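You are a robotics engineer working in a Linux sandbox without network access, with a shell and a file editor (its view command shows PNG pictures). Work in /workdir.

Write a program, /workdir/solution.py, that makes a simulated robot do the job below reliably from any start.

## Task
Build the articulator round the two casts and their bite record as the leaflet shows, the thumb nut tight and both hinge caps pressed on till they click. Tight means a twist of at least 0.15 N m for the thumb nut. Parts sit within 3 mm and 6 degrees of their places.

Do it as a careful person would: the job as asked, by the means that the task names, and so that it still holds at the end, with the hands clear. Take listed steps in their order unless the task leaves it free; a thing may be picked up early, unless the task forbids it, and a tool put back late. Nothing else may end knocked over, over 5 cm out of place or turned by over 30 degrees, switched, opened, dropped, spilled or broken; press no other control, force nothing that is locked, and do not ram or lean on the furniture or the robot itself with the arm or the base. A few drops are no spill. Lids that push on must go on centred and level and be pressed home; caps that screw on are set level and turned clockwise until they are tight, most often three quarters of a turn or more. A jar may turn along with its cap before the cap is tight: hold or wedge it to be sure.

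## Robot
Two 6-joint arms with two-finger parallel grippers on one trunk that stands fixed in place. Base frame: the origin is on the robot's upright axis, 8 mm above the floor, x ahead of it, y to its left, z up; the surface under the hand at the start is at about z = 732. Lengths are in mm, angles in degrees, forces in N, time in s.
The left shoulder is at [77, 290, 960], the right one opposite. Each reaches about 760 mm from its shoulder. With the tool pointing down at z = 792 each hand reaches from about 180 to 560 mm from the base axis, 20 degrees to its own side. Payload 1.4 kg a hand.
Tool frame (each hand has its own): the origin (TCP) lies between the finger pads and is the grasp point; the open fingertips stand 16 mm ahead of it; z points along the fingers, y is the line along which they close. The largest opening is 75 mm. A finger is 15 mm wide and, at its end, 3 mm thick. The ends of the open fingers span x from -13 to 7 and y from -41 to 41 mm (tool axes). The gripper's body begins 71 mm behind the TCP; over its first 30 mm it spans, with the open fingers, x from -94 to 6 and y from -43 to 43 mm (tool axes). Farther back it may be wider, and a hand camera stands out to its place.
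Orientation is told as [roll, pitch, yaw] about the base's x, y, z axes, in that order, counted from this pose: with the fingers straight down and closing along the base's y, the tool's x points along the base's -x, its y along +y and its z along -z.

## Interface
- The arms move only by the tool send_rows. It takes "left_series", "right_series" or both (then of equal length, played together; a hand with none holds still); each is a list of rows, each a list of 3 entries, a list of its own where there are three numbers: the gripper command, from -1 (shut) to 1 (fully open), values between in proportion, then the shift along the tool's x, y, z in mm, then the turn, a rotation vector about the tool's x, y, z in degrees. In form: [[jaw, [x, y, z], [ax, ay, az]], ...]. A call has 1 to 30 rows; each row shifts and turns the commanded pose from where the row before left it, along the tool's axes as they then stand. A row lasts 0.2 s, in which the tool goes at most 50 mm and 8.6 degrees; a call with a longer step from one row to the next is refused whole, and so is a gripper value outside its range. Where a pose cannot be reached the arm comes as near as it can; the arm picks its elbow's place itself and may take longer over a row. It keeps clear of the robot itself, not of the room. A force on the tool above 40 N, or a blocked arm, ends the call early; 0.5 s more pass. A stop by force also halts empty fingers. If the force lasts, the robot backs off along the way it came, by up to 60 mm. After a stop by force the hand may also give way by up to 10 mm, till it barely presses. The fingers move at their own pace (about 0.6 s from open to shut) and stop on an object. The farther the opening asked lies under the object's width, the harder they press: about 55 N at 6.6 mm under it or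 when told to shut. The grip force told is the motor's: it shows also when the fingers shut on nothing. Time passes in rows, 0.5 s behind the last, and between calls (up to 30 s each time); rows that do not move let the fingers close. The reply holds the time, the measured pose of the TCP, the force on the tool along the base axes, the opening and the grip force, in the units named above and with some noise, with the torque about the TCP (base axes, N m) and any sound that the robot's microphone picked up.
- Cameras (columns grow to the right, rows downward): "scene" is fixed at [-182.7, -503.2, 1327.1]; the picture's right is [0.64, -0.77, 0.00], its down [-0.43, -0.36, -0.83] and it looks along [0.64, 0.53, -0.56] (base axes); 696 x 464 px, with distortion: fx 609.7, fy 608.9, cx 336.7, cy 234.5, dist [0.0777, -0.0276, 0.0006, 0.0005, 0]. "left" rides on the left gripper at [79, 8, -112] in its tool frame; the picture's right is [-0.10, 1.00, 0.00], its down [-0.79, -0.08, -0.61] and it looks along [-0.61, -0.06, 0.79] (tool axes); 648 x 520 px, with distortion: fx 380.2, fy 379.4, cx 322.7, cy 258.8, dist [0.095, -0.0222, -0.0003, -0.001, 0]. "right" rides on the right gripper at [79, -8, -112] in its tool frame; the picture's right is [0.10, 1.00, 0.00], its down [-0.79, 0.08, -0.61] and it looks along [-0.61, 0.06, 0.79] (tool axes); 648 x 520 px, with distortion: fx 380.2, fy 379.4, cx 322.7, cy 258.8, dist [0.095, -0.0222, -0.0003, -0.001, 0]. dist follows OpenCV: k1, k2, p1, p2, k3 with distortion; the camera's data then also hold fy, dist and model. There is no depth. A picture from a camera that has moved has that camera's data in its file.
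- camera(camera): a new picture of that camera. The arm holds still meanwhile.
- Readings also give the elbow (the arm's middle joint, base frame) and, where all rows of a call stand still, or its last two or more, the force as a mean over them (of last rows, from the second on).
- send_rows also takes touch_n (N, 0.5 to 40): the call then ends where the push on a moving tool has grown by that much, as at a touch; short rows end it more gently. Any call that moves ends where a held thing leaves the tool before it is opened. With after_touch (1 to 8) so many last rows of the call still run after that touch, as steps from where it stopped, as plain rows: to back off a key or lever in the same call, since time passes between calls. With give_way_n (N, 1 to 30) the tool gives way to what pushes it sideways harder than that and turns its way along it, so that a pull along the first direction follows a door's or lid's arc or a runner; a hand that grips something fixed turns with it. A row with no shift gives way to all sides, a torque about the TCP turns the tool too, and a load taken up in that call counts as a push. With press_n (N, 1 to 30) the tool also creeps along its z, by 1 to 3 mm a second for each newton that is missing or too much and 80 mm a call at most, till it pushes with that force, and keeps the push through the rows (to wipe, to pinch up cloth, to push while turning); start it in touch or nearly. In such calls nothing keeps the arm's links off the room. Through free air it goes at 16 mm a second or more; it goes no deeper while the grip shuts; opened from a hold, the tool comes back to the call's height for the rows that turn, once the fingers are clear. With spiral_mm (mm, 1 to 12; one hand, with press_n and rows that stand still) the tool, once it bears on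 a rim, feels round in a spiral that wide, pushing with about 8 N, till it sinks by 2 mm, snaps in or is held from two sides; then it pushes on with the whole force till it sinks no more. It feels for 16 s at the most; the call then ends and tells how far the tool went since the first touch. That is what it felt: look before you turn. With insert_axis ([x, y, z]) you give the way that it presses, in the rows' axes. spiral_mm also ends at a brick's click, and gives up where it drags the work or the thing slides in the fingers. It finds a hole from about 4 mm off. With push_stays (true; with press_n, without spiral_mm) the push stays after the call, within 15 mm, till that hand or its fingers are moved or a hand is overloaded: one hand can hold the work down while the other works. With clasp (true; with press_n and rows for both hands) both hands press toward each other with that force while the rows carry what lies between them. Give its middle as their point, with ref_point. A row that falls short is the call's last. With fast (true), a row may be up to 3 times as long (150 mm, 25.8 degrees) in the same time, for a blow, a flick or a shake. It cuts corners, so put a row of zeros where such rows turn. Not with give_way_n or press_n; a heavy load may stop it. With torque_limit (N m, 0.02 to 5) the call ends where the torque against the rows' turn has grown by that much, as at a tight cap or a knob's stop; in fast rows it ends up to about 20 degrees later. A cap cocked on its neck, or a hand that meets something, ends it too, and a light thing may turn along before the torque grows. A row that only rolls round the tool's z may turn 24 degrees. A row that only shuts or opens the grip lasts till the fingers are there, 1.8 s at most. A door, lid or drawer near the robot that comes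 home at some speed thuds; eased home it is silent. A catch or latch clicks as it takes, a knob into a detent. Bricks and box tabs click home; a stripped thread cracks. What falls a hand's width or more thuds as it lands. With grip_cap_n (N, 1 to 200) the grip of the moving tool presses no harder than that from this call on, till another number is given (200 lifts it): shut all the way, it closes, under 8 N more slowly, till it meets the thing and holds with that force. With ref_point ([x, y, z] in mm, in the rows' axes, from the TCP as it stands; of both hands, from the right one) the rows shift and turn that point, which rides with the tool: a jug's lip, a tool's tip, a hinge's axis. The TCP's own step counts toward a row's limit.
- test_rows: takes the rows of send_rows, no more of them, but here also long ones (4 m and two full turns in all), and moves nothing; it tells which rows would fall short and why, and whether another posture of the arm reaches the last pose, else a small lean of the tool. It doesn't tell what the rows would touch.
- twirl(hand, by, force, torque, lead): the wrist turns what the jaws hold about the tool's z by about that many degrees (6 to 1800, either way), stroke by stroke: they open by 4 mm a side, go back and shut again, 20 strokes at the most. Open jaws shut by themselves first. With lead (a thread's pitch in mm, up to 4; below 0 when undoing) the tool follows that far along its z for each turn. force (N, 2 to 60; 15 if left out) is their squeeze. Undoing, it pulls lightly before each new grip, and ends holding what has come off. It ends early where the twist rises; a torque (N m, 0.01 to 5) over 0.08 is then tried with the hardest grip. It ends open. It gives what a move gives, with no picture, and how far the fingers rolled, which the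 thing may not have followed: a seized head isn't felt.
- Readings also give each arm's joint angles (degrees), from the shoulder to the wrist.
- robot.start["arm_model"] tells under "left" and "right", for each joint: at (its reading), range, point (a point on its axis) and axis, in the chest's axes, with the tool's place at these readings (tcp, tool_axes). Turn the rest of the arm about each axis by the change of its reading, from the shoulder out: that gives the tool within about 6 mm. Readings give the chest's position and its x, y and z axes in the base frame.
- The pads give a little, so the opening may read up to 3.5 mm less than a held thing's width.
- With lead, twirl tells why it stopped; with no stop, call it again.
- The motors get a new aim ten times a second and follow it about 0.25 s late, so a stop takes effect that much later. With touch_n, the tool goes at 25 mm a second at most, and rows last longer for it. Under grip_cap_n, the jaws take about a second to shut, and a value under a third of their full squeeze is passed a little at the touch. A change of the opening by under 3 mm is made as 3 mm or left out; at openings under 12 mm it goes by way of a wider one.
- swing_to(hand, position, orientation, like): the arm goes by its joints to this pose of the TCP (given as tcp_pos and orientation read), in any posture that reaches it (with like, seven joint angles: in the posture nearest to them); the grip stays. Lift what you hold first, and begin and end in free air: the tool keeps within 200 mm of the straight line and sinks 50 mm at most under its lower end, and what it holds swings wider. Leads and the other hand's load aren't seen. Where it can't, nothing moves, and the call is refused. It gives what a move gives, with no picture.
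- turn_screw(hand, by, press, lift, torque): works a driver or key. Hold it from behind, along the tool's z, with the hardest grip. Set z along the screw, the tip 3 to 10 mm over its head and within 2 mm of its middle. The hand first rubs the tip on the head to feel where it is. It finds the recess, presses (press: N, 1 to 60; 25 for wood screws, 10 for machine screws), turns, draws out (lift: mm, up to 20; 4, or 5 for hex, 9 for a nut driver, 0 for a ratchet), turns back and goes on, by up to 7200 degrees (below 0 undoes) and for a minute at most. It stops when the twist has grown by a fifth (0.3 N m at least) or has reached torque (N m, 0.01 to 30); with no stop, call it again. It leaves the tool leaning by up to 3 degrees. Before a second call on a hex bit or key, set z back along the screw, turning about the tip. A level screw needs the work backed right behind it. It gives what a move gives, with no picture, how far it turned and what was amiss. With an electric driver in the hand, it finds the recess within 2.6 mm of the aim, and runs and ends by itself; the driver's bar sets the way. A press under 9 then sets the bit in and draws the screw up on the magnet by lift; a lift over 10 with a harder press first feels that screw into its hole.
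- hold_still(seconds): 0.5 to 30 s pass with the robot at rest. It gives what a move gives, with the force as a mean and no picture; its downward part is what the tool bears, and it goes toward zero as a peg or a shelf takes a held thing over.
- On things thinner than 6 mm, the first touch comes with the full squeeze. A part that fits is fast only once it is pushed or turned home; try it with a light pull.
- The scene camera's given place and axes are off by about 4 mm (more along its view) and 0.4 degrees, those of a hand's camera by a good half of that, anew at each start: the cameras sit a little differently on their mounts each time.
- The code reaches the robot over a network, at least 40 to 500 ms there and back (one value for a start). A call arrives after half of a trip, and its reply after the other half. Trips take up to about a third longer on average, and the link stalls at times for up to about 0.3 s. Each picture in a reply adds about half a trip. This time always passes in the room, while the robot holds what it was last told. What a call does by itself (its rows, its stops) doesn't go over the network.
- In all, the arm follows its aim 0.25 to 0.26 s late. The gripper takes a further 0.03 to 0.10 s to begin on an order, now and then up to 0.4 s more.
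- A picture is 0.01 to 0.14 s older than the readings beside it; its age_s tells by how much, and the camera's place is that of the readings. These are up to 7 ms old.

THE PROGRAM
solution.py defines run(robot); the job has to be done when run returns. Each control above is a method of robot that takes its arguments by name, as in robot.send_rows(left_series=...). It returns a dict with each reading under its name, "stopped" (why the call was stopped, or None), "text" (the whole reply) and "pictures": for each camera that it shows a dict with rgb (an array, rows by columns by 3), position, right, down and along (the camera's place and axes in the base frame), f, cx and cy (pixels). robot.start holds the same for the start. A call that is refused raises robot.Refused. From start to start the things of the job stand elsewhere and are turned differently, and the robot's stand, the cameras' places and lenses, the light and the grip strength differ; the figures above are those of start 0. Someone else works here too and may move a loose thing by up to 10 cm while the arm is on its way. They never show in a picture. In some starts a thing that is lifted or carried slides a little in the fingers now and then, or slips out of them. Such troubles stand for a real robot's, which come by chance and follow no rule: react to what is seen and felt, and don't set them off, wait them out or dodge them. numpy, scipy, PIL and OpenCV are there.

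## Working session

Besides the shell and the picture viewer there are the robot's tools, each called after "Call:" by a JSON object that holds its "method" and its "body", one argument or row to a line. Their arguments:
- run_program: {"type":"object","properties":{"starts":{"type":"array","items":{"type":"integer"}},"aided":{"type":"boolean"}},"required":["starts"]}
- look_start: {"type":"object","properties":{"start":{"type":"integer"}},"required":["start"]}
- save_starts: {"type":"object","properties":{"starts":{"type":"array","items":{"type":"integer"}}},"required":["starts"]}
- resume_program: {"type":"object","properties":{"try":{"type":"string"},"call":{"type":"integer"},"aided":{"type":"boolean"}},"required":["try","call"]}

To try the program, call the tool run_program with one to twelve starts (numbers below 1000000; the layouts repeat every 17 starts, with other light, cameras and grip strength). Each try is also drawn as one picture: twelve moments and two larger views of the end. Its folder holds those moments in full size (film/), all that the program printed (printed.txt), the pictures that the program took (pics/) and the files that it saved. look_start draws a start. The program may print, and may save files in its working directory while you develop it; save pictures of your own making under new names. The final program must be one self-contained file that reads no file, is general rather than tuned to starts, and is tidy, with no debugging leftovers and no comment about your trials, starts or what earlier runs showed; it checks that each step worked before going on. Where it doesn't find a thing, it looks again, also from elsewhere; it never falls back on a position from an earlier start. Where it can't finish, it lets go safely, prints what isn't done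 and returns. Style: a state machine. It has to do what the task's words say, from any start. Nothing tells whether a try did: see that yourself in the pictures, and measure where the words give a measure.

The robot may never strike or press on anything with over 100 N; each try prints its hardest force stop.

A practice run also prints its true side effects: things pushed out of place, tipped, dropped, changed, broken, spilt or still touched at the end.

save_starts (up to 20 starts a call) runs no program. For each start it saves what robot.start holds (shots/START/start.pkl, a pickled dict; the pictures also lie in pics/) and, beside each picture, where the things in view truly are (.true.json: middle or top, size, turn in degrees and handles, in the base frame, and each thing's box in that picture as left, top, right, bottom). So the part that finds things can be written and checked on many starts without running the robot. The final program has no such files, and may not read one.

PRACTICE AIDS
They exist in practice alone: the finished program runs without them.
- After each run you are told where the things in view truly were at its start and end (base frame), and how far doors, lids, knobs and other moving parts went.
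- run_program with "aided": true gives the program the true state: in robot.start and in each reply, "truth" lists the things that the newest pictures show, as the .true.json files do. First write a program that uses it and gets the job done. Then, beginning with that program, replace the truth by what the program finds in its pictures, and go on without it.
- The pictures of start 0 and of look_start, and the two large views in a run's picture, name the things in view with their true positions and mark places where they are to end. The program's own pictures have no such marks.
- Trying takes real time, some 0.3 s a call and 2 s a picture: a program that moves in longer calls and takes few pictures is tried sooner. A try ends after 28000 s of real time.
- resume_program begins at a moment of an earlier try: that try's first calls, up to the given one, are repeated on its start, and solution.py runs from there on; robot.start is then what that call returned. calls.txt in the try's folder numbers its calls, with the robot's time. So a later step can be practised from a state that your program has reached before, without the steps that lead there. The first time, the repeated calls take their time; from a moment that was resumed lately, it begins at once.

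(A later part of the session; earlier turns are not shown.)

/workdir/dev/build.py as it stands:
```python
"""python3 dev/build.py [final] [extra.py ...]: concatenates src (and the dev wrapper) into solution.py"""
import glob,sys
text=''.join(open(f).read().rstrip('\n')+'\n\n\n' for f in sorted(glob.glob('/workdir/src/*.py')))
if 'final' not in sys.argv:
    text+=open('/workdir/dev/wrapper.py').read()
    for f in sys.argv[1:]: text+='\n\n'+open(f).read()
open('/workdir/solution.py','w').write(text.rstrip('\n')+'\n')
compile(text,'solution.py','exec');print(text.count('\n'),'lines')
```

View /workdir/runs/052_start4000/film.png

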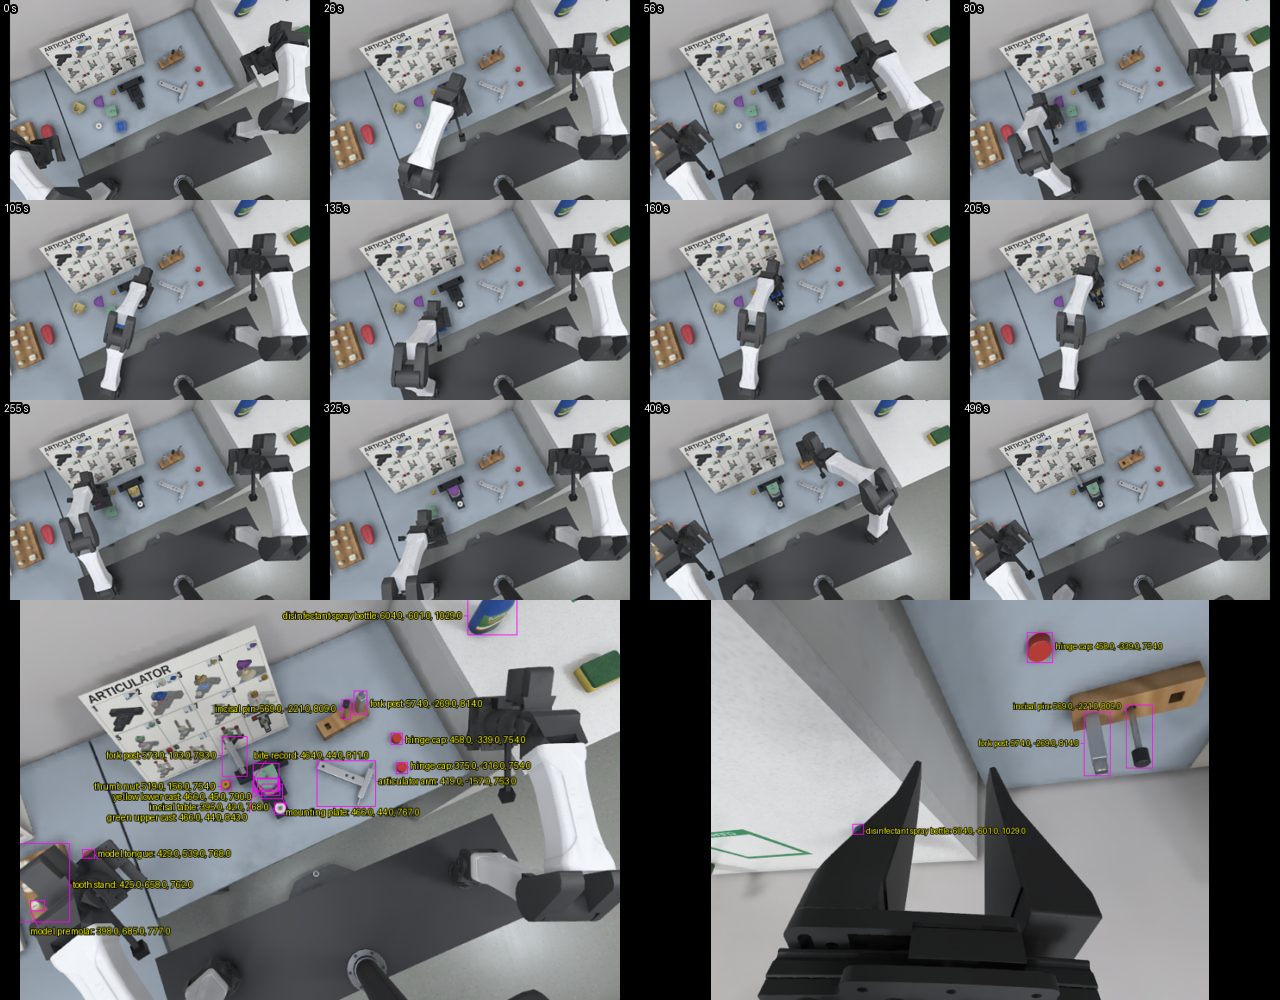

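```bash
cd /workdir && cat src/g_hand.py; sed -n 334,350p src/j_job.py
```

```text
# ---------------------------------------------------------------------------
# Moving a soft arm exactly: commands lead the joints by their friction and load
# ---------------------------------------------------------------------------

class Setback(Exception):
    """A step did not work."""


CAMERA_MOUNT = {"left": from_twist([80.49, 7.14, -111.49, -0.4973, -0.54676, 1.60152]),
                "right": from_twist([79.49, -6.96, -111.98, -0.53443, -0.48377, 1.41511])}
STIFFNESS = np.radians([80, 80, 80, 10, 10, 10])              # N m per degree
FRICTION = np.array([0.3, 0.45, 0.2, 0.55, 0.6, 0.6])         # degrees that a moving joint trails
FRICTION_BY_WEIGHT = np.array([0, 1.0, 0.52, 0.3, 0, 0])      # and more, the more weight it bears
SMALLEST_STEP = np.array([0.25, 0.17, 0.6, 0.14, 0.15, 0.5])  # degrees; smaller steps are lost in stick and slip
NO_FORCE = np.zeros(3)


class Hand:
    def __init__(self, robot, belief, name):
        self.robot, self.name = robot, name
        self.reply = robot.start
        self.linkage = Linkage(belief, name, self.read_joints())
        self.tool = Node(belief, self.linkage, np.eye(4), spread(0.5, 0.1))
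        self.camera = Node(belief, self.tool, CAMERA_MOUNT[name], spread(2.5, 0.25))
        self.told_mount = inverse(self.read_pose()) @ View(robot.start["pictures"][name]).told
        self.command, self.load, self.roughness = self.joints, np.zeros(6), np.ones(6)
        self.opening, self.squeeze = WIDE_OPEN, 30.0
        self.in_step, self.sounds = False, []
        self.other = None

    def reading(self, what):
        return np.array(self.reply[f"{self.name}_{what}"], float)

    def read_pose(self):
        turn = Rotation.from_euler("xyz", self.reading("orientation"), degrees=True)
        return pose(self.reading("tcp_pos"), turn.as_matrix() @ DOWNWARD)

    def read_joints(self):
        """The joint angles, with the rounding of their readings taken out by way of the pose's."""
        joints, told = np.delete(self.reading("joint angles"), 2), self.read_pose()
        points, axes, tool = chain(self.name, joints)
        slopes = np.c_[np.radians(np.cross(axes, tool[:3, 3] - points)), axes, np.eye(6)].T
        misses = np.r_[told[:3, 3] - tool[:3, 3], np.degrees(to_twist(told @ inverse(tool))[3:]), np.zeros(6)]
        return joints + np.linalg.lstsq(slopes, misses, rcond=None)[0]

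    @property
    def joints(self):
        return self.linkage.joints

    @property
    def gap(self):
        return float(self.reading("finger_gap"))

    @property
    def blocked(self):
        return norm(self.reading("ft_force")) > 12

    def joints_for(self, tool):
        return self.linkage.joints_for(tool @ inverse(self.tool.rest))

    def tool_at(self, joints):
        return self.linkage.tool_at(joints) @ self.tool.rest

    def friction_at(self, joints):
        return self.roughness * (FRICTION + FRICTION_BY_WEIGHT * np.abs(levers(joints)))

    def take(self, reply):
        self.reply = reply
        self.sounds += re.findall("snap|click|pop", str(reply.get("heard")))
        self.linkage.follow(self.read_joints())

    def picture(self):
        view = View(self.robot.camera(camera=self.name)["pictures"][self.name])
        self.linkage.follow(backward(self.name, view.told @ inverse(self.told_mount)))
        return view

    def synchronise(self):
        """Makes the commanded pose a known one; rows only tell steps from it."""
        if self.in_step:
            return
        here = self.read_pose()
        try:
            self.take(self.robot.swing_to(hand=self.name, position=self.reading("tcp_pos").tolist(),
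                                          orientation=self.reading("orientation").tolist()))
            self.in_step = True
        except self.robot.Refused:
            return
        self.command = backward(self.name, here)

    def rows_to(self, command):
        for count in itertools.count(1):
            poses = [forward(self.name, joints) for joints in np.linspace(self.command, command, count + 1)]
            steps = np.array([to_twist(inverse(a) @ b) for a, b in zip(poses, poses[1:])])
            if norm(steps[:, :3]).max() < 48 and norm(steps[:, 3:]).max() < np.radians(8.4):
                self.command, jaw = command, 2 * self.opening / WIDE_OPEN - 1
                return [[jaw, step[:3].tolist(), np.degrees(step[3:]).tolist()] for step in steps]

    def send(self, commands):
        rows = [row for command in commands for row in self.rows_to(command)]
        for first in range(0, len(rows), 30):
            series = {f"{self.name}_series": rows[first:first + 30]}
            self.take(self.robot.send_rows(**series, grip_cap_n=self.squeeze))
            reasons = [f"{key}: {text}" for key, text in self.reply.items()
                       if text and (key.startswith("stopped") or "out of reach" in key)]
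            if reasons:
                self.command, self.in_step = self.joints, False
                raise Setback(reasons[0])

    def follow(self, path, force=NO_FORCE, point=PAD, free=True):
        """Goes through these joint angles and comes to rest, all the while pushing with the force at a point of the tool."""
        before, path = self.joints, np.vstack([self.joints, path, *[path[-1]] * 3])
        way, friction = np.tanh(np.diff(path[:-3], axis=0) / 0.02), self.friction_at(path[-1])
        lead = friction * np.vstack([0.8 * way[0], way, way[-1], way[-1], 0.4 * way[-1]])
        if force.any():
            lead += [self.lead_for(joints, point, force) for joints in path]
        self.send(path + self.load + lead)
        if free and not self.blocked:
            steady = np.abs(way[-3:].mean(0)) > 0.95
            short = np.clip(path[-1] - self.joints, -1, 1) * steady * np.where(np.abs(path[-1] - before) > 1.5, 1, 0.6)
            self.load = np.clip(self.load + 0.55 * short, -2.5, 2.5)
            self.roughness = np.clip(self.roughness + 0.15 * short * way[-1] / friction, 0.7, 1.6)

    def line(self, start, goal, pace):
        """Joint angles along a straight way between two sets of them, pace mm apart."""
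        a, b = self.tool_at(start), self.tool_at(goal)
        count = int(max(norm(b[:3, 3] - a[:3, 3]), 4 * np.abs(goal - start).max()) / pace) + 1
        swung = np.linspace(start, goal, count + 1)[1:]
        straight = np.array([self.joints_for(pose(position, self.tool_at(joints)[:3, :3]))
                             for joints, position in zip(swung, np.linspace(a[:3, 3], b[:3, 3], count + 1)[1:])])
        return straight if min(map(leeway, straight)) > -1 else swung

    def glide(self, goal, pace=8.0, free=True):
        joints = self.joints_for(goal)
        if leeway(joints) < -4:
            raise Setback("the arm does not reach there")
        self.follow(self.line(self.joints, joints, pace), free=free)

    def missing(self, goal, point):
        """The shift of a point of the tool, and the turn, that would bring the tool to the goal."""
        here = self.tool.placed
        return np.r_[apply(goal, point) - apply(here, point), to_twist(goal @ inverse(here))[3:]]

    def lead_for(self, joints, point, force, twist=0.0):
        """The lead of the joints for a force at a point of the tool and a twist about the upright."""
        torques = joint_torques(self.name, joints, force, apply(forward(self.name, joints), point))
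        return (torques + twist * chain(self.name, joints)[1][:, 2]) / STIFFNESS

    def step_to(self, goal, point, slack=1.0):
        """The joints' step to a goal near by; where the elbow or the trunk joint would jump, the wrist makes up for it."""
        twists = self.linkage.twists(self.joints)
        twists[:3] += np.cross(twists[3:].T, apply(self.tool.placed, point)).T
        weights, missing, moving = np.array([1, 1, 0.6, 30, 30, 50]), self.missing(goal, point), np.ones(6, bool)
        for joint in (2, 0, 0):
            step = np.linalg.lstsq(weights[:, None] * twists * moving, weights * missing, rcond=1e-6)[0]
            moving[joint] = abs(step[joint]) > SMALLEST_STEP[joint]
        moving &= np.abs(step) > SMALLEST_STEP * [1, slack, 1, slack, slack, slack]
        return moving * (step + np.sign(step) * JOINT_PLAY + self.linkage.play)

    def creep(self, goal, point, force=NO_FORCE, free=True):
        path = np.linspace(self.joints, self.joints + self.step_to(goal, point), 3)[1:]
        self.follow(path, force, point, free)

    def settle(self, goal, point=PAD, slack=1.0):
        for _ in range(6):
            step = self.step_to(goal, point, slack)
            if not step.any():
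                return
            if np.abs(step).max() > 3:
                self.glide(goal)
            else:
                self.creep(goal, point)
            if self.blocked:
                self.relax()
                raise Setback("the hand has met something")

    def lean(self, path, push, point=PAD, twist=0.0):
        """Aims at these joint angles in turn, pushing down at a point of the tool and twisting clockwise."""
        commands = [joints + self.load + self.lead_for(joints, point, -push * UP, -twist) for joints in path]
        self.send(commands if len(commands) > 1 else [(self.command + commands[0]) / 2, commands[0]])

    def relax(self):
        self.lean([self.joints], 0.0)

    def set_jaws(self, opening, squeeze=None):
        self.opening, self.squeeze = float(np.clip(opening, 0, WIDE_OPEN)), squeeze or self.squeeze
        self.send([self.command] * (3 if opening else 7))


            return self.draw
        loose = [other for other in world.parts if other.found and not other.set_on and other is not part]
        nearest = sorted(loose, key=lambda other: norm(other.middle - part.middle))[:3]
        for others in (others for count in (1, 2, 3) for others in itertools.combinations(nearest, count)):
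            without = Planner(world, part, others)
            if without.picks or without.drag():
                planner = Planner(world, others[0])
                self.move = planner.picks and planner.next_move(planner.picks)
                if self.move:
                    self.part = others[0]
                    return self.approach
        raise Setback("no grasp takes it to its seat")

    def draw(self):
        part, tip = self.part, self.touch_down()
        hand, start = self.hand, self.hand.tool.placed
        hand.lean([hand.joints], DRAWING, tip)
```

```bash
cd /workdir && cat src/i_planner.py; sed -n 1,67p src/e_kinematics.py
```

```text
# ---------------------------------------------------------------------------
# Choosing grasps and ways that are within reach and clear of everything
# ---------------------------------------------------------------------------

TILTS = [quarter + tilt for quarter in (-180, -90, 0, 90) for tilt in (0, 12, 24, 36, 44, 49, 51, 54, 66, 78)]
CARRY_HEIGHT = 75.0
STOPOVER_COST = 4.0
STROKE_STEP = 8.0
PARKED = np.array([-20.0, -13.0, 108.0, 60.0, 90.0, 0.0])


def block(*spans):
    return halfspaces(list(itertools.product(*spans)))


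TRUNK = [block((-200, 168), (-470, 470), (820, 905)), block((-200, 50), (-50, 50), (0, 1800))]
BENCH = block((-200, 1500), (-1500, 1500), (-100, 0))
SURROUNDINGS = [block((-400, 500), (-1200, -495), (-100, 185)), block((50, 500), (-1200, -570), (0, 420)),
                block((345, 600), (-1200, 1200), (0, 1200)), block((-200, 500), (462, 1200), (0, 70))]
WRIST_BALLS = np.array([(x, y, -88, 20) for x in (-78, -55, -32, -10) for y in (-34, -11, 11, 34)]
                       + [(-100, y, -77, 14) for y in (-30, 0, 30)] + [(-44, 0, z, 38) for z in (-120, -145, -170)]
                       + [(x, 0, -132 + 0.2 * x, 12) for x in (5, 25, 45, 62)] + [(84, 0, -119, 23)], float)


@functools.lru_cache(maxsize=None)
def gripper_balls(gap):
    """Rows of centre and radius that fill the fingers, the wrist and the camera."""
    balls, sections = [], np.array(FINGER_SECTIONS[::-1], float)
    for z in (14, 9, 3, -4, -12, -21, -32, -45, -60):
        back, inner, outer = (np.interp(z, sections[:, 0], column) for column in sections.T[1:])
        radius = (outer - inner) / 2
        for x in np.linspace(back + radius, 6.2 - radius, int((6.2 - back) / (5 + radius)) + 2):
            balls += [(x, side * (gap / 2 + inner + radius), z, radius) for side in (1, -1)]
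    return np.vstack([balls, WRIST_BALLS])


def arm_balls(hand, joints, tool_balls):
    points, axes, _ = chain(hand.name, joints)
    wrist_motor = points[4] + 60 * SIDE[hand.name] * axes[4]
    links = np.vstack([np.linspace(points[2], points[3], 7), points[3:5].mean(0), wrist_motor])
    return (np.vstack([apply(hand.tool_at(joints), tool_balls[:, :3]), links]),
            np.r_[tool_balls[:, 3], np.full(len(links), 45.0)])


class Room:
    """All that one arm has to keep clear of: the things but for those left out, and the parts to come at their places."""

    def __init__(self, world, hand, left_out=(), to_come=(), other_joints=PARKED):
        self.hand, self.bench = hand, world.bench.placed[2, 3]
        self.things = [planes for part in to_come for planes in screens_of(part.shape, world.place_of(part))]
        for thing in world.things:
            if thing.found and thing not in left_out:
                margin = [0, 0, 0, 8 * (thing is world.leaflet)]
                self.things += [planes - margin for planes in screens_of(thing.shape, thing.placed)]
        solids = self.things + TRUNK + [BENCH @ inverse(world.bench.placed)]
        if world.site is not None:
            solids += [planes @ inverse(world.site) for planes in SURROUNDINGS]
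        self.planes, self.firsts = np.vstack(solids), np.cumsum([0] + [len(planes) for planes in solids[:-1]])
        self.other = arm_balls(hand.other, other_joints, WRIST_BALLS)

    def distances(self, points):
        return np.maximum.reduceat(self.planes[:, :3] @ points.T + self.planes[:, 3:], self.firsts).min(0)

    def clearance(self, joints, tool_balls):
        centres, radii = arm_balls(self.hand, joints, tool_balls)
        between = (cdist(centres, self.other[0]) - self.other[1]).min(1) - 20
        return (np.minimum(self.distances(centres), between) - radii).min()

    def way(self, goal, held=None):
        """Legs of joint angles from here to the goal: up, across and down."""
        hand, balls = self.hand, gripper_balls(round(self.hand.gap))
        if held:
            balls = np.vstack([balls, np.c_[apply(held.rest, held.shape.skin), np.full(len(held.shape.skin), 2.0)]])
        ends = [hand.tool_at(joints) for joints in (hand.joints, goal)]
        heights = [(apply(end, balls[:, :3])[:, 2] - balls[:, 3]).min() - self.bench for end in ends]
        wanted = [min(self.clearance(hand.joints, balls) - 2, 8), 18, min(self.clearance(goal, balls) - 2, 8)]
        direct = hand.line(hand.joints, goal, 15)
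        if len(direct) < 6 and min(self.clearance(joints, balls) for joints in direct) > min(wanted):
            return [direct]
        best = -np.inf, None
        for level, pull in itertools.product(CARRY_HEIGHT + np.arange(0, 160, 25), (0, 60, 130)):
            stops = [hand.joints, *(self.above(end, level - height, pull) for end, height in zip(ends, heights)), goal]
            legs = [hand.line(a, b, pace) for a, b, pace in zip(stops, stops[1:], (15, 22, 15))]
            short = min(min(self.clearance(joints, balls) for joints in leg) - need for leg, need in zip(legs, wanted))
            if short > best[0]:
                best = short, [leg for leg, start in zip(legs, stops) if np.abs(leg[-1] - start).max() > 0.5]
            if short > 0:
                break
        if best[0] < -8:
            raise Setback("there is no clear way")
        return best[1]

    def above(self, tool, rise, pull):
        return within_range(self.hand.joints_for(shifted(tool, rot("z", self.bearing(tool[:3, 3])) @ [-pull, 0, max(rise, 0)])))

    def bearing(self, point):
        x, y, _ = point - SHOULDER * [1, SIDE[self.hand.name], 1]
        return np.degrees(np.arctan2(y, x))

    def vantages(self, point, distances):
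        """Poses of the tool from which its camera has a good view of the point."""
        for side in (-1, 1):
            for swing, tilt, away in itertools.product((25, 55, 70), (32, 20, 5, -10, 42), distances):
                attitude = rot("z", self.bearing(point) + side * swing) @ rot("y", -tilt) @ DOWNWARD
                tool = pose(point, attitude) @ pose((0.35 * away - 36, 0, -away))
                if self.strain(tool, 0) < 3 and self.clearance(self.hand.joints_for(tool), gripper_balls(WIDE_OPEN)) > 20:
                    yield tool
                    break

    def strain(self, tool, rise):
        """How awkward it is for the arm to go straight up and down between the tool's pose and the rise above it."""
        cost = 0.0
        for lift in (0, rise):
            joints = self.hand.joints_for(shifted(tool, lift * UP))
            if leeway(joints) < 2:
                return np.inf
            cost += (max(0, 10 - leeway(joints)) / 8) ** 2 + (max(0, 60 - joints[2]) / 18) ** 2
            cost += (joints[5] / 130) ** 2 + ((joints[4] - 90) / 50) ** 2
        return cost

    def crowding(self, tool, rise, opening, watched):
        """How near the arm comes to other things there, and whether they hide the watched point."""
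        balls = gripper_balls(opening).copy()
        balls[:, 3] += np.clip(0.12 * (9 - balls[:, 2]), 0, 5)
        clear = min(self.clearance(self.hand.joints_for(shifted(tool, lift * UP)), balls) for lift in (4, rise / 2, rise))
        eye = apply(tool, self.hand.camera.rest[:3, 3]) + rise / 2 * UP
        if clear < 0.5:
            return np.inf
        return (max(0, 6 - clear) / 2) ** 2 + 0.7 * hidden(self.things, eye, watched[None])[0]

    def cost(self, tool, rise, opening):
        strain = self.strain(tool, rise)
        return strain if strain == np.inf else strain + self.crowding(tool, rise, opening, apply(tool, PAD))


@dataclass
class Move:
    """One carry of a part; pick and place are the tool's poses in the part's axes."""
    cost: float
    hand: Hand
    grip: Grip
    tilt: float
    pick: np.ndarray
    place: np.ndarray
    stopover: tuple = None      # what it is put on and where, if that is not yet its seat
    origin: tuple = None        # what it was taken from, and where


@dataclass
class Touch:
    """The shut fingers' tips bear on a spot of the part, counted from its middle, and may draw it along by a shift."""
    cost: float
    hand: Hand
    attitude: np.ndarray
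    spot: np.ndarray
    shift: np.ndarray


@dataclass
class Stroke:
    """A grasp of the nut, counted from its middle, that the hand can turn from the yaw first down to the yaw last."""
    hand: Hand
    grasp: np.ndarray
    opening: float
    first: float
    last: float
    turned: float = 0.0

    @property
    def halfway(self):
        return (self.first + self.last) / 2

    @property
    def yaw(self):
        return self.halfway + wrap(yaw_of(self.hand.tool.placed @ inverse(self.grasp)) - self.halfway)

    @property
    def middle(self):
        return (self.hand.tool.placed @ inverse(self.grasp))[:3, 3]

    def tool(self, middle, yaw):
        return pose(middle, rot("z", yaw)) @ self.grasp

    def arc(self, middle, yaw, pace=STROKE_STEP):
        """Joint angles that turn the hand to a yaw, while it soon gets to the given middle."""
        yaw = min(yaw, self.first + 2)
        shares = np.linspace(0, 1, max(int(abs(yaw - self.yaw) / pace) + 2, 4))[1:]
        soon = np.minimum(shares * max(abs(yaw - self.yaw) / 60, 1), 1)
        return [self.hand.joints_for(self.tool(self.middle + near * (middle - self.middle), self.yaw + share * (yaw - self.yaw)))
                for share, near in zip(shares, soon)]

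    def drawn_arc(self, place):
        """The rest of the stroke, degree by degree, drawing the nut toward its place."""
        draw = np.clip(2 * (place[:3, 3] - self.middle), -3, 3) * [1, 1, 0]
        return self.arc(self.middle + draw - 0.5 * UP, self.last, 1.0)


def top_of(shape, at):
    return apply(at, np.vstack(shape.corners))[:, 2].max()


def hover(shape, at, tool):
    """How far above a grasp the tool is clear of the shape."""
    return max(top_of(shape, at) - apply(tool, PAD)[2] + 20, 30)


def withdrawn(tool, rise):
    """The tool raised along the faces that lie between its fingers."""
    way = UP - tool[2, 1] * tool[:3, 1]
    return shifted(tool, rise * way / max(way[2], 0.75))


@functools.lru_cache(maxsize=None)
def grasp_of(grip, tilt):
    """The tool's pose in the part's axes, with the fingers leaning away from the camera by the tilt."""
    cosine, sine = np.cos(np.radians(tilt)), np.sin(np.radians(tilt))
    above_level = grip.low + 5.5 * abs(cosine) + 6 * abs(sine) - grip.level
    pad = upright(grip.x, 0, grip.level + np.clip(2 * cosine, -1, 1) * above_level, grip.yaw)
    return pad @ pose(rotation=rot("y", -tilt) @ DOWNWARD) @ pose(-PAD)


def slant(tool):
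    """The cost of a grasp that is not straight from above, with the fingers side by side."""
    lean, heel = 180 - tilt_of(tool), np.degrees(np.arcsin(min(abs(tool[2, 1]), 1)))
    return (lean / 50) ** 2 + (heel / 15) ** 2 if lean < 60 and heel < 30 else np.inf


def fingertip(attitude):
    """The lowest point of the shut fingers, in the tool's axes."""
    return np.r_[np.tanh(-8 * attitude[2, :2]) * [5.5, 2.8], 15.5]


def touching(attitude, point):
    return pose(point, attitude) @ pose(-fingertip(attitude))


def cheapest(holds):
    return min((cost for cost, _ in holds.values()), default=np.inf)


class Planner:
    def __init__(self, world, part, left_out=(), to_come=()):
        self.world, self.part = world, part
        self.rooms = [Room(world, hand, [part, *left_out], to_come) for hand in world.hands]

    def holds(self, at, mouth=0.0):
        """For each hand, grip and tilt that will do for the part at that pose: the cost and the grasp."""
        part, table, watched = self.part, {}, apply(at, self.part.shape.middle)
        turns = part.turns(np.degrees(np.arctan2(at[2, 1], at[2, 0])) if part.kind.period == ROUND else 0)
        for grip, tilt in itertools.product(part.kind.grips, TILTS):
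            tools = [tool for tool in at @ turns @ grasp_of(grip, tilt) if tool[2, 2] < 0 and slant(tool) < np.inf]
            for room in self.rooms if tools else ():
                rise, key, best = max(hover(part.shape, at, tools[0]), mouth + 15), (room.hand, grip, tilt), np.inf
                strains = [room.strain(tool, rise) + slant(tool) + grip.cost / 2 + part.mishaps[key] for tool in tools]
                for i in np.argsort(strains):
                    if strains[i] >= best:
                        break
                    cost = strains[i] + room.crowding(tools[i], rise, grip.opening, watched)
                    if cost < best:
                        best, table[key] = cost, (cost, inverse(at) @ tools[i])
        return table

    def picks(self):
        return self.holds(self.part.placed)

    def next_move(self, picks=None):
        """The first move of the cheapest way to the seat. Given picks of its own, the part only goes aside."""
        def best_move(holds, onward):
            moves = [Move(cost + onward[key][0], *key, grasp, *onward[key][1:])
                     for key, (cost, grasp) in holds.items() if key in onward]
            return min(moves, key=lambda move: move.cost, default=None)

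        def cheaper(*moves):
            return min(filter(None, moves), key=lambda move: move.cost, default=None)

        to_seat, to_stopover, stops = self.holds(self.world.seat_of(self.part), self.part.kind.mouth), {}, []
        move = None if picks else best_move(self.picks, to_seat)
        picks = picks or self.picks
        for tried, stopovers in enumerate(self.stopovers(self.stances) if picks else ()):
            if move and move.cost < STOPOVER_COST + 2 + 5 * tried:
                break
            stops += [(stop, self.holds(stop[0].placed @ stop[1], 20)) for stop in stopovers]
            for stop, holds in stops * 4:
                wobble = (apply(stop[1], self.part.shape.middle)[2] / 25) ** 2 * (stop[0] is self.world.bench)
                then = cheaper(best_move(holds, to_seat), best_move(holds, to_stopover))
                for key, (cost, grasp) in holds.items() if then else ():
                    cost += STOPOVER_COST + wobble + then.cost
                    if cost < to_stopover.get(key, [np.inf])[0]:
                        to_stopover[key] = cost, grasp, stop
            move = cheaper(move, best_move(picks, to_stopover))
        return move

    def resting_place(self, move):
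        """Where the held part can be put down as it now lies in the fingers: best in the hole that it came from."""
        part, room = self.part, self.rooms[self.world.hands.index(move.hand)]
        hole = [move.origin] if move.origin[0] is not self.world.bench else []
        as_held = [part.shape.lying(part.placed[:3, :3])]
        for parent, rest in itertools.chain(hole, *self.stopovers(self.stances), *self.stopovers(as_held)):
            known = parent is self.world.bench or parent.found
            if known and room.cost(parent.placed @ rest @ inverse(part.rest), 20, move.grip.opening) < 12:
                return parent, rest
        return move.origin

    @property
    def stances(self):
        """A part is put down no farther from upright than it lies; only the pin, which would not stand, is laid down."""
        low, high = (45, 135) if self.part.kind is PIN else (0, tilt_of(self.part.placed) + 45)
        return [stance for stance in self.part.kind.stances if low <= tilt_of(stance) < high]

    def stopovers(self, stances):
        """For one free spot after the other, the ways in which the part can be put down there."""
        world, part = self.world, self.part
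        for other in world.parts:
            if other.kind is part.kind is POST and other is not part and other.parent is not world.frame:
                yield [(world.frame, other.seat)]
        reach = max(norm(apply(stance, part.shape.skin)[:, :2]).max() for stance in stances)
        grid = np.array(list(itertools.product(np.arange(-170 + reach, 150, 20), np.arange(-420, 421, 20), [8])))
        spots = apply(world.site, grid)
        free = outside(self.rooms[0].things, spots) - reach
        far = norm(spots[:, :2] - [400, 0]) + 0.6 * norm(spots - part.middle) - 3 * np.minimum(free, 25 + 50 * (len(stances) > 1))
        far[free < 12] = np.inf
        for _ in range(5):
            if far.min() < np.inf:
                spot = spots[np.argmin(far)]
                far[norm(spots - spot) < 80] = np.inf
                yield [(world.bench, upright(*apply(inverse(world.bench.placed), spot)[:2], 0, yaw) @ stance)
                       for stance in stances for yaw in part.kind.yaws(stance, 30)]

    def drag(self):
        """The easiest way to draw the part to where it can be gripped, once it has slid off what it leans on."""
        part, lying, drags = self.part, self.world.laid_down(self.part.shape, self.part.placed), []
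        skin, lengths = apply(lying, part.shape.skin), np.arange(0, 121, 10)
        for heading in range(0, 360, 20):
            way = rot("z", heading)[:, 0]
            overlaps = [(outside(self.rooms[0].things, skin + length * way) < 1).sum() for length in lengths]
            for length, overlap in zip(lengths[1:], overlaps[1:]):
                if overlap > 1.3 * overlaps[0] or not self.world.on_bench(part.middle + 2 * length * way):
                    break
                if length % 40 == 0 and not overlap and cheapest(self.holds(shifted(lying, (length - 10) * way))) < 12:
                    drags += self.touches(length * way)
                    break
        return min(drags, key=lambda drag: drag.cost, default=None)

    def touches(self, shift):
        """The tips bear on the part behind its middle, the farther the more easily it would topple."""
        part = self.part
        column = np.arange(0, 60, 0.25)[:, None] * UP - (11 if part.kind is INCISAL_TABLE else 3) * unit(shift)
        spot = column[np.flatnonzero(outside(screens_of(part.shape, part.placed), part.middle + column) < 0.1).max(initial=0)]
        swings, leans, rolls = range(-50, 51, 25), (10, 22, 32, 40, 48, 55), range(-90, 91, 30)
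        for room, swing, lean, roll in itertools.product(self.rooms, swings, leans, rolls):
            attitude = rot("z", room.bearing(part.middle) + swing) @ rot("y", -lean) @ rot("z", roll) @ DOWNWARD
            cost = norm(shift) / 20 + (lean / 50) ** 2 + abs(attitude[2, 1])
            for share in (0, 1, 0.5):
                if cost < np.inf:
                    cost += room.cost(touching(attitude, part.middle + spot + share * shift), 16, 0) / 2
            if cost < np.inf:
                yield Touch(cost, room.hand, attitude, spot, shift)

    def stroke(self):
        """The longest clockwise turn that a hand can give the part where it is."""
        part, best = self.part, (1.0, None)
        grip = part.kind.grips[0]
        for room, tilt in itertools.product(self.rooms, (15, 8, 24, 36)):
            stroke = None
            for yaw in np.arange(176, -180, -STROKE_STEP):
                if stroke is None:
                    grasp, worth = pose(-part.shape.middle) @ grasp_of(grip, tilt), -abs(tilt - 15) / 5
                    stroke = Stroke(room.hand, grasp, grip.opening, yaw, yaw)
                tool = stroke.tool(part.middle, yaw)
                cost = room.strain(tool, 3)
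                if cost > 5 or room.crowding(tool, 10, stroke.opening, part.middle) > 6:
                    stroke = None
                    continue
                worth += 1 - cost / 8
                if worth > best[0]:
                    best = worth, replace(stroke, last=yaw)
        if best[1] is None:
            raise Setback("neither hand can turn it")
        return best[1]
# ---------------------------------------------------------------------------
# The arms' kinematics
# ---------------------------------------------------------------------------

SIDE = {"left": 1, "right": -1}
SHOULDER = np.array([60.0, 300.0, 960.0])
SHOULDER_OFFSET, UPPER_ARM, FOREARM, ELBOW_OFFSET, WRIST = 20.0, 264.0, 245.0, 60.0, 74.0
TOOL = np.array([44.0, 0.0, 166.3])
JOINT_LOW = np.array([-140, -20, 24, -84, 8, -114])
JOINT_HIGH = np.array([160, 112, 150, 84, 172, 114])


def chain(hand, joints):
    """A point on each joint's axis, the axes, and the tool's pose."""
    side = SIDE[hand]
    turned = rot("z", -side * joints[0])
    upper, fore, wrist = (turned @ rot("y", angle) for angle in np.cumsum(joints[1:4]))
    tool = wrist @ rot("x", -side * (joints[4] - 90)) @ rot("z", -side * joints[5])
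    points = np.cumsum([SHOULDER * [1, side, 1], SHOULDER_OFFSET * turned[:, 0], UPPER_ARM * upper[:, 2],
                        fore @ [-ELBOW_OFFSET, 0, FOREARM], WRIST * wrist[:, 2], np.zeros(3)], 0)
    axes = np.array([-side * UP, *[turned[:, 1]] * 3, -side * wrist[:, 0], -side * tool[:, 2]])
    return points, axes, pose(points[5] + tool @ TOOL, tool)


def forward(hand, joints):
    return chain(hand, joints)[2]


def backward(hand, tool):
    """The joint angles for a pose of the tool; out of reach, the elbow comes out past its limit."""
    side = SIDE[hand]
    x, y, z = tool[:3, 3] - tool[:3, :3] @ TOOL - SHOULDER * [1, side, 1]
    heading = np.arctan2(y, x)
    local = rot("z", -np.degrees(heading)) @ tool[:3, :3]
    pitch = np.arctan2(local[0, 2], local[2, 2]) % (2 * np.pi)
    out, up = np.hypot(x, y) - SHOULDER_OFFSET - WRIST * np.sin(pitch), z - WRIST * np.cos(pitch)
    fore = np.hypot(FOREARM, ELBOW_OFFSET)
    bend = np.arccos(min(1.0, max(-1.0, (out ** 2 + up ** 2 - UPPER_ARM ** 2 - fore ** 2) / (2 * UPPER_ARM * fore))))
    shoulder = np.arctan2(out, up) - np.arctan2(fore * np.sin(bend), UPPER_ARM + fore * np.cos(bend))
    elbow = bend + np.arctan2(ELBOW_OFFSET, FOREARM)
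    return np.degrees([-side * heading, shoulder, elbow, pitch - shoulder - elbow,
                       np.pi / 2 + side * np.arcsin(min(1.0, max(-1.0, local[1, 2]))),
                       -side * np.arctan2(local[1, 0], local[1, 1])])


def leeway(joints):
    return min((joints - JOINT_LOW).min(), (JOINT_HIGH - joints).min())


def within_range(joints):
    return np.clip(joints, JOINT_LOW + 1, JOINT_HIGH - 1)


def levers(joints):
    """How much of the arm's own weight bends each joint, roughly from -1 to 1."""
    upper, fore, wrist = np.radians(np.cumsum(joints[1:4]))
    beyond_elbow = FOREARM * np.sin(fore) - ELBOW_OFFSET * np.cos(fore) + WRIST * np.sin(wrist)
    return np.array([0, (1.3 * UPPER_ARM * np.sin(upper) + beyond_elbow) / 500, beyond_elbow / 250, np.sin(wrist),
                     np.cos(np.radians(joints[4])) * np.cos(wrist), 0])


def joint_torques(hand, joints, force, point):
    """N m at each joint for the tool to exert a force at a point."""
    points, axes, _ = chain(hand, joints)
    return (np.cross(point - points, force) * axes).sum(1) / 1000
```

```bash
cd /workdir && python3 dev/build.py
```

```text
2821 lines
```

Call:
{"method": "run_program", "body": {
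  "starts": [4000,4002,4006],
  "aided": true
}}

```text
start 4000: the program ran to its end; ended at 1433 s after 603 calls; force stops 0; side effects: ar upper on the floor; picture: runs/053_start4000/film.png
truly, at the start (base frame, mm): incisal table middle [371.0, 287.0, 758.0], turned -155.0 degrees; mounting plate middle [323.0, 181.0, 757.0], turned 80.0 degrees; yellow lower cast middle [502.0, 357.0, 767.0], turned -138.0 degrees; bite record middle [498.0, 249.0, 752.0], turned 172.0 degrees; green upper cast middle [416.0, 199.0, 777.0], turned 171.0 degrees; fork post middle [562.0, -170.0, 814.0], turned -83.0 degrees; fork post middle [574.0, -269.0, 814.0], turned -83.0 degrees; articulator arm middle [419.0, -157.0, 753.0], turned 135.0 degrees; incisal pin middle [569.0, -221.0, 809.0], turned -83.0 degrees; hinge cap middle [375.0, -316.0, 754.0], turned 83.0 degrees; hinge cap middle [458.0, -339.0, 754.0], turned -165.0 degrees; thumb nut middle [519.0, 156.0, 754.0], turned -19.0 degrees; model molar middle [348.0, 627.0, 776.0], turned -88.0 degrees; model tongue middle [429.0, 539.0, 768.0], turned -88.0 degrees; model incisor middle [400.0, 629.0, 779.0], turned -88.0 degrees; model canine middle [452.0, 631.0, 780.0], turned -88.0 degrees
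truly, at the end (base frame, mm): incisal table middle [395.0, 41.0, 768.0], turned -179.0 degrees; mounting plate middle [466.0, 44.0, 767.0], turned 92.0 degrees; yellow lower cast middle [466.0, 44.0, 790.0], turned -88.0 degrees; bite record middle [464.0, 44.0, 811.0], turned -88.0 degrees; fork post middle [562.0, -170.0, 814.0], turned -83.0 degrees; fork post middle [574.0, -269.0, 814.0], turned -83.0 degrees; articulator arm middle [419.0, -157.0, 753.0], turned 135.0 degrees; incisal pin middle [569.0, -221.0, 809.0], turned -83.0 degrees; hinge cap middle [375.0, -316.0, 754.0], turned 83.0 degrees; hinge cap middle [458.0, -339.0, 754.0], turned -165.0 degrees; thumb nut middle [519.0, 156.0, 754.0], turned -19.0 degrees; model tongue middle [429.0, 539.0, 768.0], turned -88.0 degrees; disinfectant spray bottle middle [604.0, -601.0, 1029.0], turned -88.0 degrees; tooth stand middle [425.0, 658.0, 762.0], turned -88.0 degrees; model premolar middle [398.0, 685.0, 777.0], turned -88.0 degrees; post stand middle [568.0, -219.0, 762.0], turned -83.0 degrees
truly, parts that move: disinfectant spray bottle trigger turns from 0 (shut) to 20 (open) degrees: -0 at the start, -0 to -0 on the way, -0 at the end
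bring, upper cast: stopped: stopped in row 11 (left hand): the held thing left the tool; the commanded pose is now the measured one
the upper cast is nowhere to be seen
the upper cast is nowhere to be seen
the upper cast is nowhere to be seen
not done: the upper cast is not fitted
not done: the left post is not fitted
not done: the right post is not fitted
not done: the arm is not fitted
not done: the thumb nut is not fitted
not done: the left cap is not fitted
not done: the right cap is not fitted
not done: the incisal pin is not fitted
calls 603 pics 228 clock 1433 cpu 117

start 4002: the program ran to its end; ended at 1776 s after 868 calls; force stops 0; side effects: none; picture: runs/053_start4002/film.png
truly, at the start (base frame, mm): incisal table middle [379.0, 191.0, 743.0], turned 39.0 degrees; mounting plate middle [544.0, 230.0, 742.0], turned -95.0 degrees; yellow lower cast middle [305.0, 43.0, 752.0], turned -20.0 degrees; bite record middle [394.0, 385.0, 738.0], turned -10.0 degrees; green upper cast middle [614.0, 363.0, 763.0], turned 77.0 degrees; fork post middle [573.0, -145.0, 799.0], turned -95.0 degrees; fork post middle [565.0, -245.0, 799.0], turned -95.0 degrees; articulator arm middle [436.0, -128.0, 739.0], turned -86.0 degrees; incisal pin middle [569.0, -197.0, 795.0], turned -95.0 degrees; hinge cap middle [456.0, -237.0, 740.0], turned 74.0 degrees; hinge cap middle [696.0, -256.0, 740.0], turned -37.0 degrees; thumb nut middle [339.0, 246.0, 739.0], turned -135.0 degrees; articulator frame middle [450.0, 63.0, 746.0], turned -86.0 degrees; disinfectant spray bottle trigger middle [611.0, -547.0, 1083.0], turned to -0.0 degrees (shut 0.0, open 20.0); disinfectant spray bottle middle [613.0, -578.0, 1015.0], turned -86.0 degrees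; articulator leaflet middle [700.0, 79.0, 865.0], turned -86.0 degrees
truly, at the end (base frame, mm): incisal table middle [388.0, 59.0, 753.0], turned 13.0 degrees; mounting plate middle [459.0, 64.0, 752.0], turned -87.0 degrees; yellow lower cast middle [458.0, 64.0, 775.0], turned -88.0 degrees; bite record middle [456.0, 63.0, 796.0], turned -88.0 degrees; green upper cast middle [458.0, 63.0, 828.0], turned -87.0 degrees; fork post middle [513.0, 122.0, 797.0], turned -87.0 degrees; fork post middle [519.0, 12.0, 797.0], turned -86.0 degrees; articulator arm middle [449.0, 63.0, 840.0], turned -86.0 degrees; incisal pin middle [388.0, 59.0, 815.0], turned -38.0 degrees; hinge cap middle [519.0, 12.0, 855.0], turned 106.0 degrees; hinge cap middle [513.0, 122.0, 855.0], turned -13.0 degrees; thumb nut middle [458.0, 63.0, 853.0], turned -165.0 degrees; model tongue middle [411.0, 557.0, 754.0], turned -86.0 degrees; disinfectant spray bottle trigger middle [611.0, -547.0, 1083.0], turned to -0.0 degrees (shut 0.0, open 20.0); disinfectant spray bottle middle [613.0, -578.0, 1015.0], turned -86.0 degrees; model premolar middle [483.0, 654.0, 763.0], turned -86.0 degrees
truly, parts that move: disinfectant spray bottle trigger turns from 0 (shut) to 20 (open) degrees: -0 at the start, -0 to -0 on the way, -0 at the end
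approach, lower cast: it is no longer there
bring, arm: stopped: stopped in row 6 (right hand): the held thing left the tool; the commanded pose is now the measured one
the thumb nut stands against a twist of 0.61 N m
the left cap has clicked
the right cap has clicked
calls 868 pics 178 clock 1776 cpu 192

start 4006: the program ran to its end; ended at 1773 s after 883 calls; force stops 0; side effects: none; picture: runs/053_start4006/film.png
truly, at the start (base frame, mm): incisal table middle [305.0, 273.0, 746.0], turned -4.0 degrees; mounting plate middle [374.0, 326.0, 745.0], turned -68.0 degrees; yellow lower cast middle [396.0, 421.0, 755.0], turned -178.0 degrees; bite record middle [452.0, 331.0, 741.0], turned -90.0 degrees; green upper cast middle [479.0, 506.0, 765.0], turned 119.0 degrees; fork post middle [503.0, -68.0, 802.0], turned -91.0 degrees; fork post middle [502.0, -168.0, 802.0], turned -91.0 degrees; articulator arm middle [339.0, -226.0, 741.0], turned -95.0 degrees; incisal pin middle [503.0, -120.0, 797.0], turned -91.0 degrees; hinge cap middle [339.0, -41.0, 743.0], turned -51.0 degrees; hinge cap middle [712.0, -116.0, 743.0], turned 159.0 degrees; thumb nut middle [509.0, 43.0, 742.0], turned -118.0 degrees; disinfectant spray bottle middle [532.0, -478.0, 1018.0], turned -91.0 degrees; disinfectant spray bottle trigger middle [533.0, -447.0, 1085.0], turned to -0.0 degrees (shut 0.0, open 20.0); articulator frame middle [419.0, 173.0, 749.0], turned -91.0 degrees; articulator leaflet middle [662.0, 175.0, 868.0], turned -89.0 degrees
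truly, at the end (base frame, mm): incisal table middle [357.0, 174.0, 756.0], turned -24.0 degrees; mounting plate middle [428.0, 173.0, 755.0], turned -92.0 degrees; yellow lower cast middle [428.0, 173.0, 778.0], turned -92.0 degrees; bite record middle [425.0, 172.0, 799.0], turned -91.0 degrees; green upper cast middle [427.0, 172.0, 831.0], turned -90.0 degrees; fork post middle [486.0, 228.0, 800.0], turned -90.0 degrees; fork post middle [484.0, 117.0, 800.0], turned -91.0 degrees; articulator arm middle [418.0, 173.0, 843.0], turned -91.0 degrees; incisal pin middle [357.0, 174.0, 817.0], turned -59.0 degrees; hinge cap middle [484.0, 117.0, 858.0], turned -25.0 degrees; hinge cap middle [486.0, 228.0, 858.0], turned -156.0 degrees; thumb nut middle [427.0, 172.0, 856.0], turned -12.0 degrees; disinfectant spray bottle trigger middle [533.0, -447.0, 1085.0], turned to -0.0 degrees (shut 0.0, open 20.0); disinfectant spray bottle middle [532.0, -478.0, 1018.0], turned -91.0 degrees; articulator frame middle [419.0, 173.0, 749.0], turned -91.0 degrees; post stand middle [502.0, -118.0, 750.0], turned -91.0 degrees
truly, parts that move: disinfectant spray bottle trigger turns from 0 (shut) to 20 (open) degrees: -0 at the start, -0 to -0 on the way, -0 at the end
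the thumb nut stands against a twist of 0.49 N m
the left cap has clicked
the right cap has clicked
calls 883 pics 181 clock 1773 cpu 149
```

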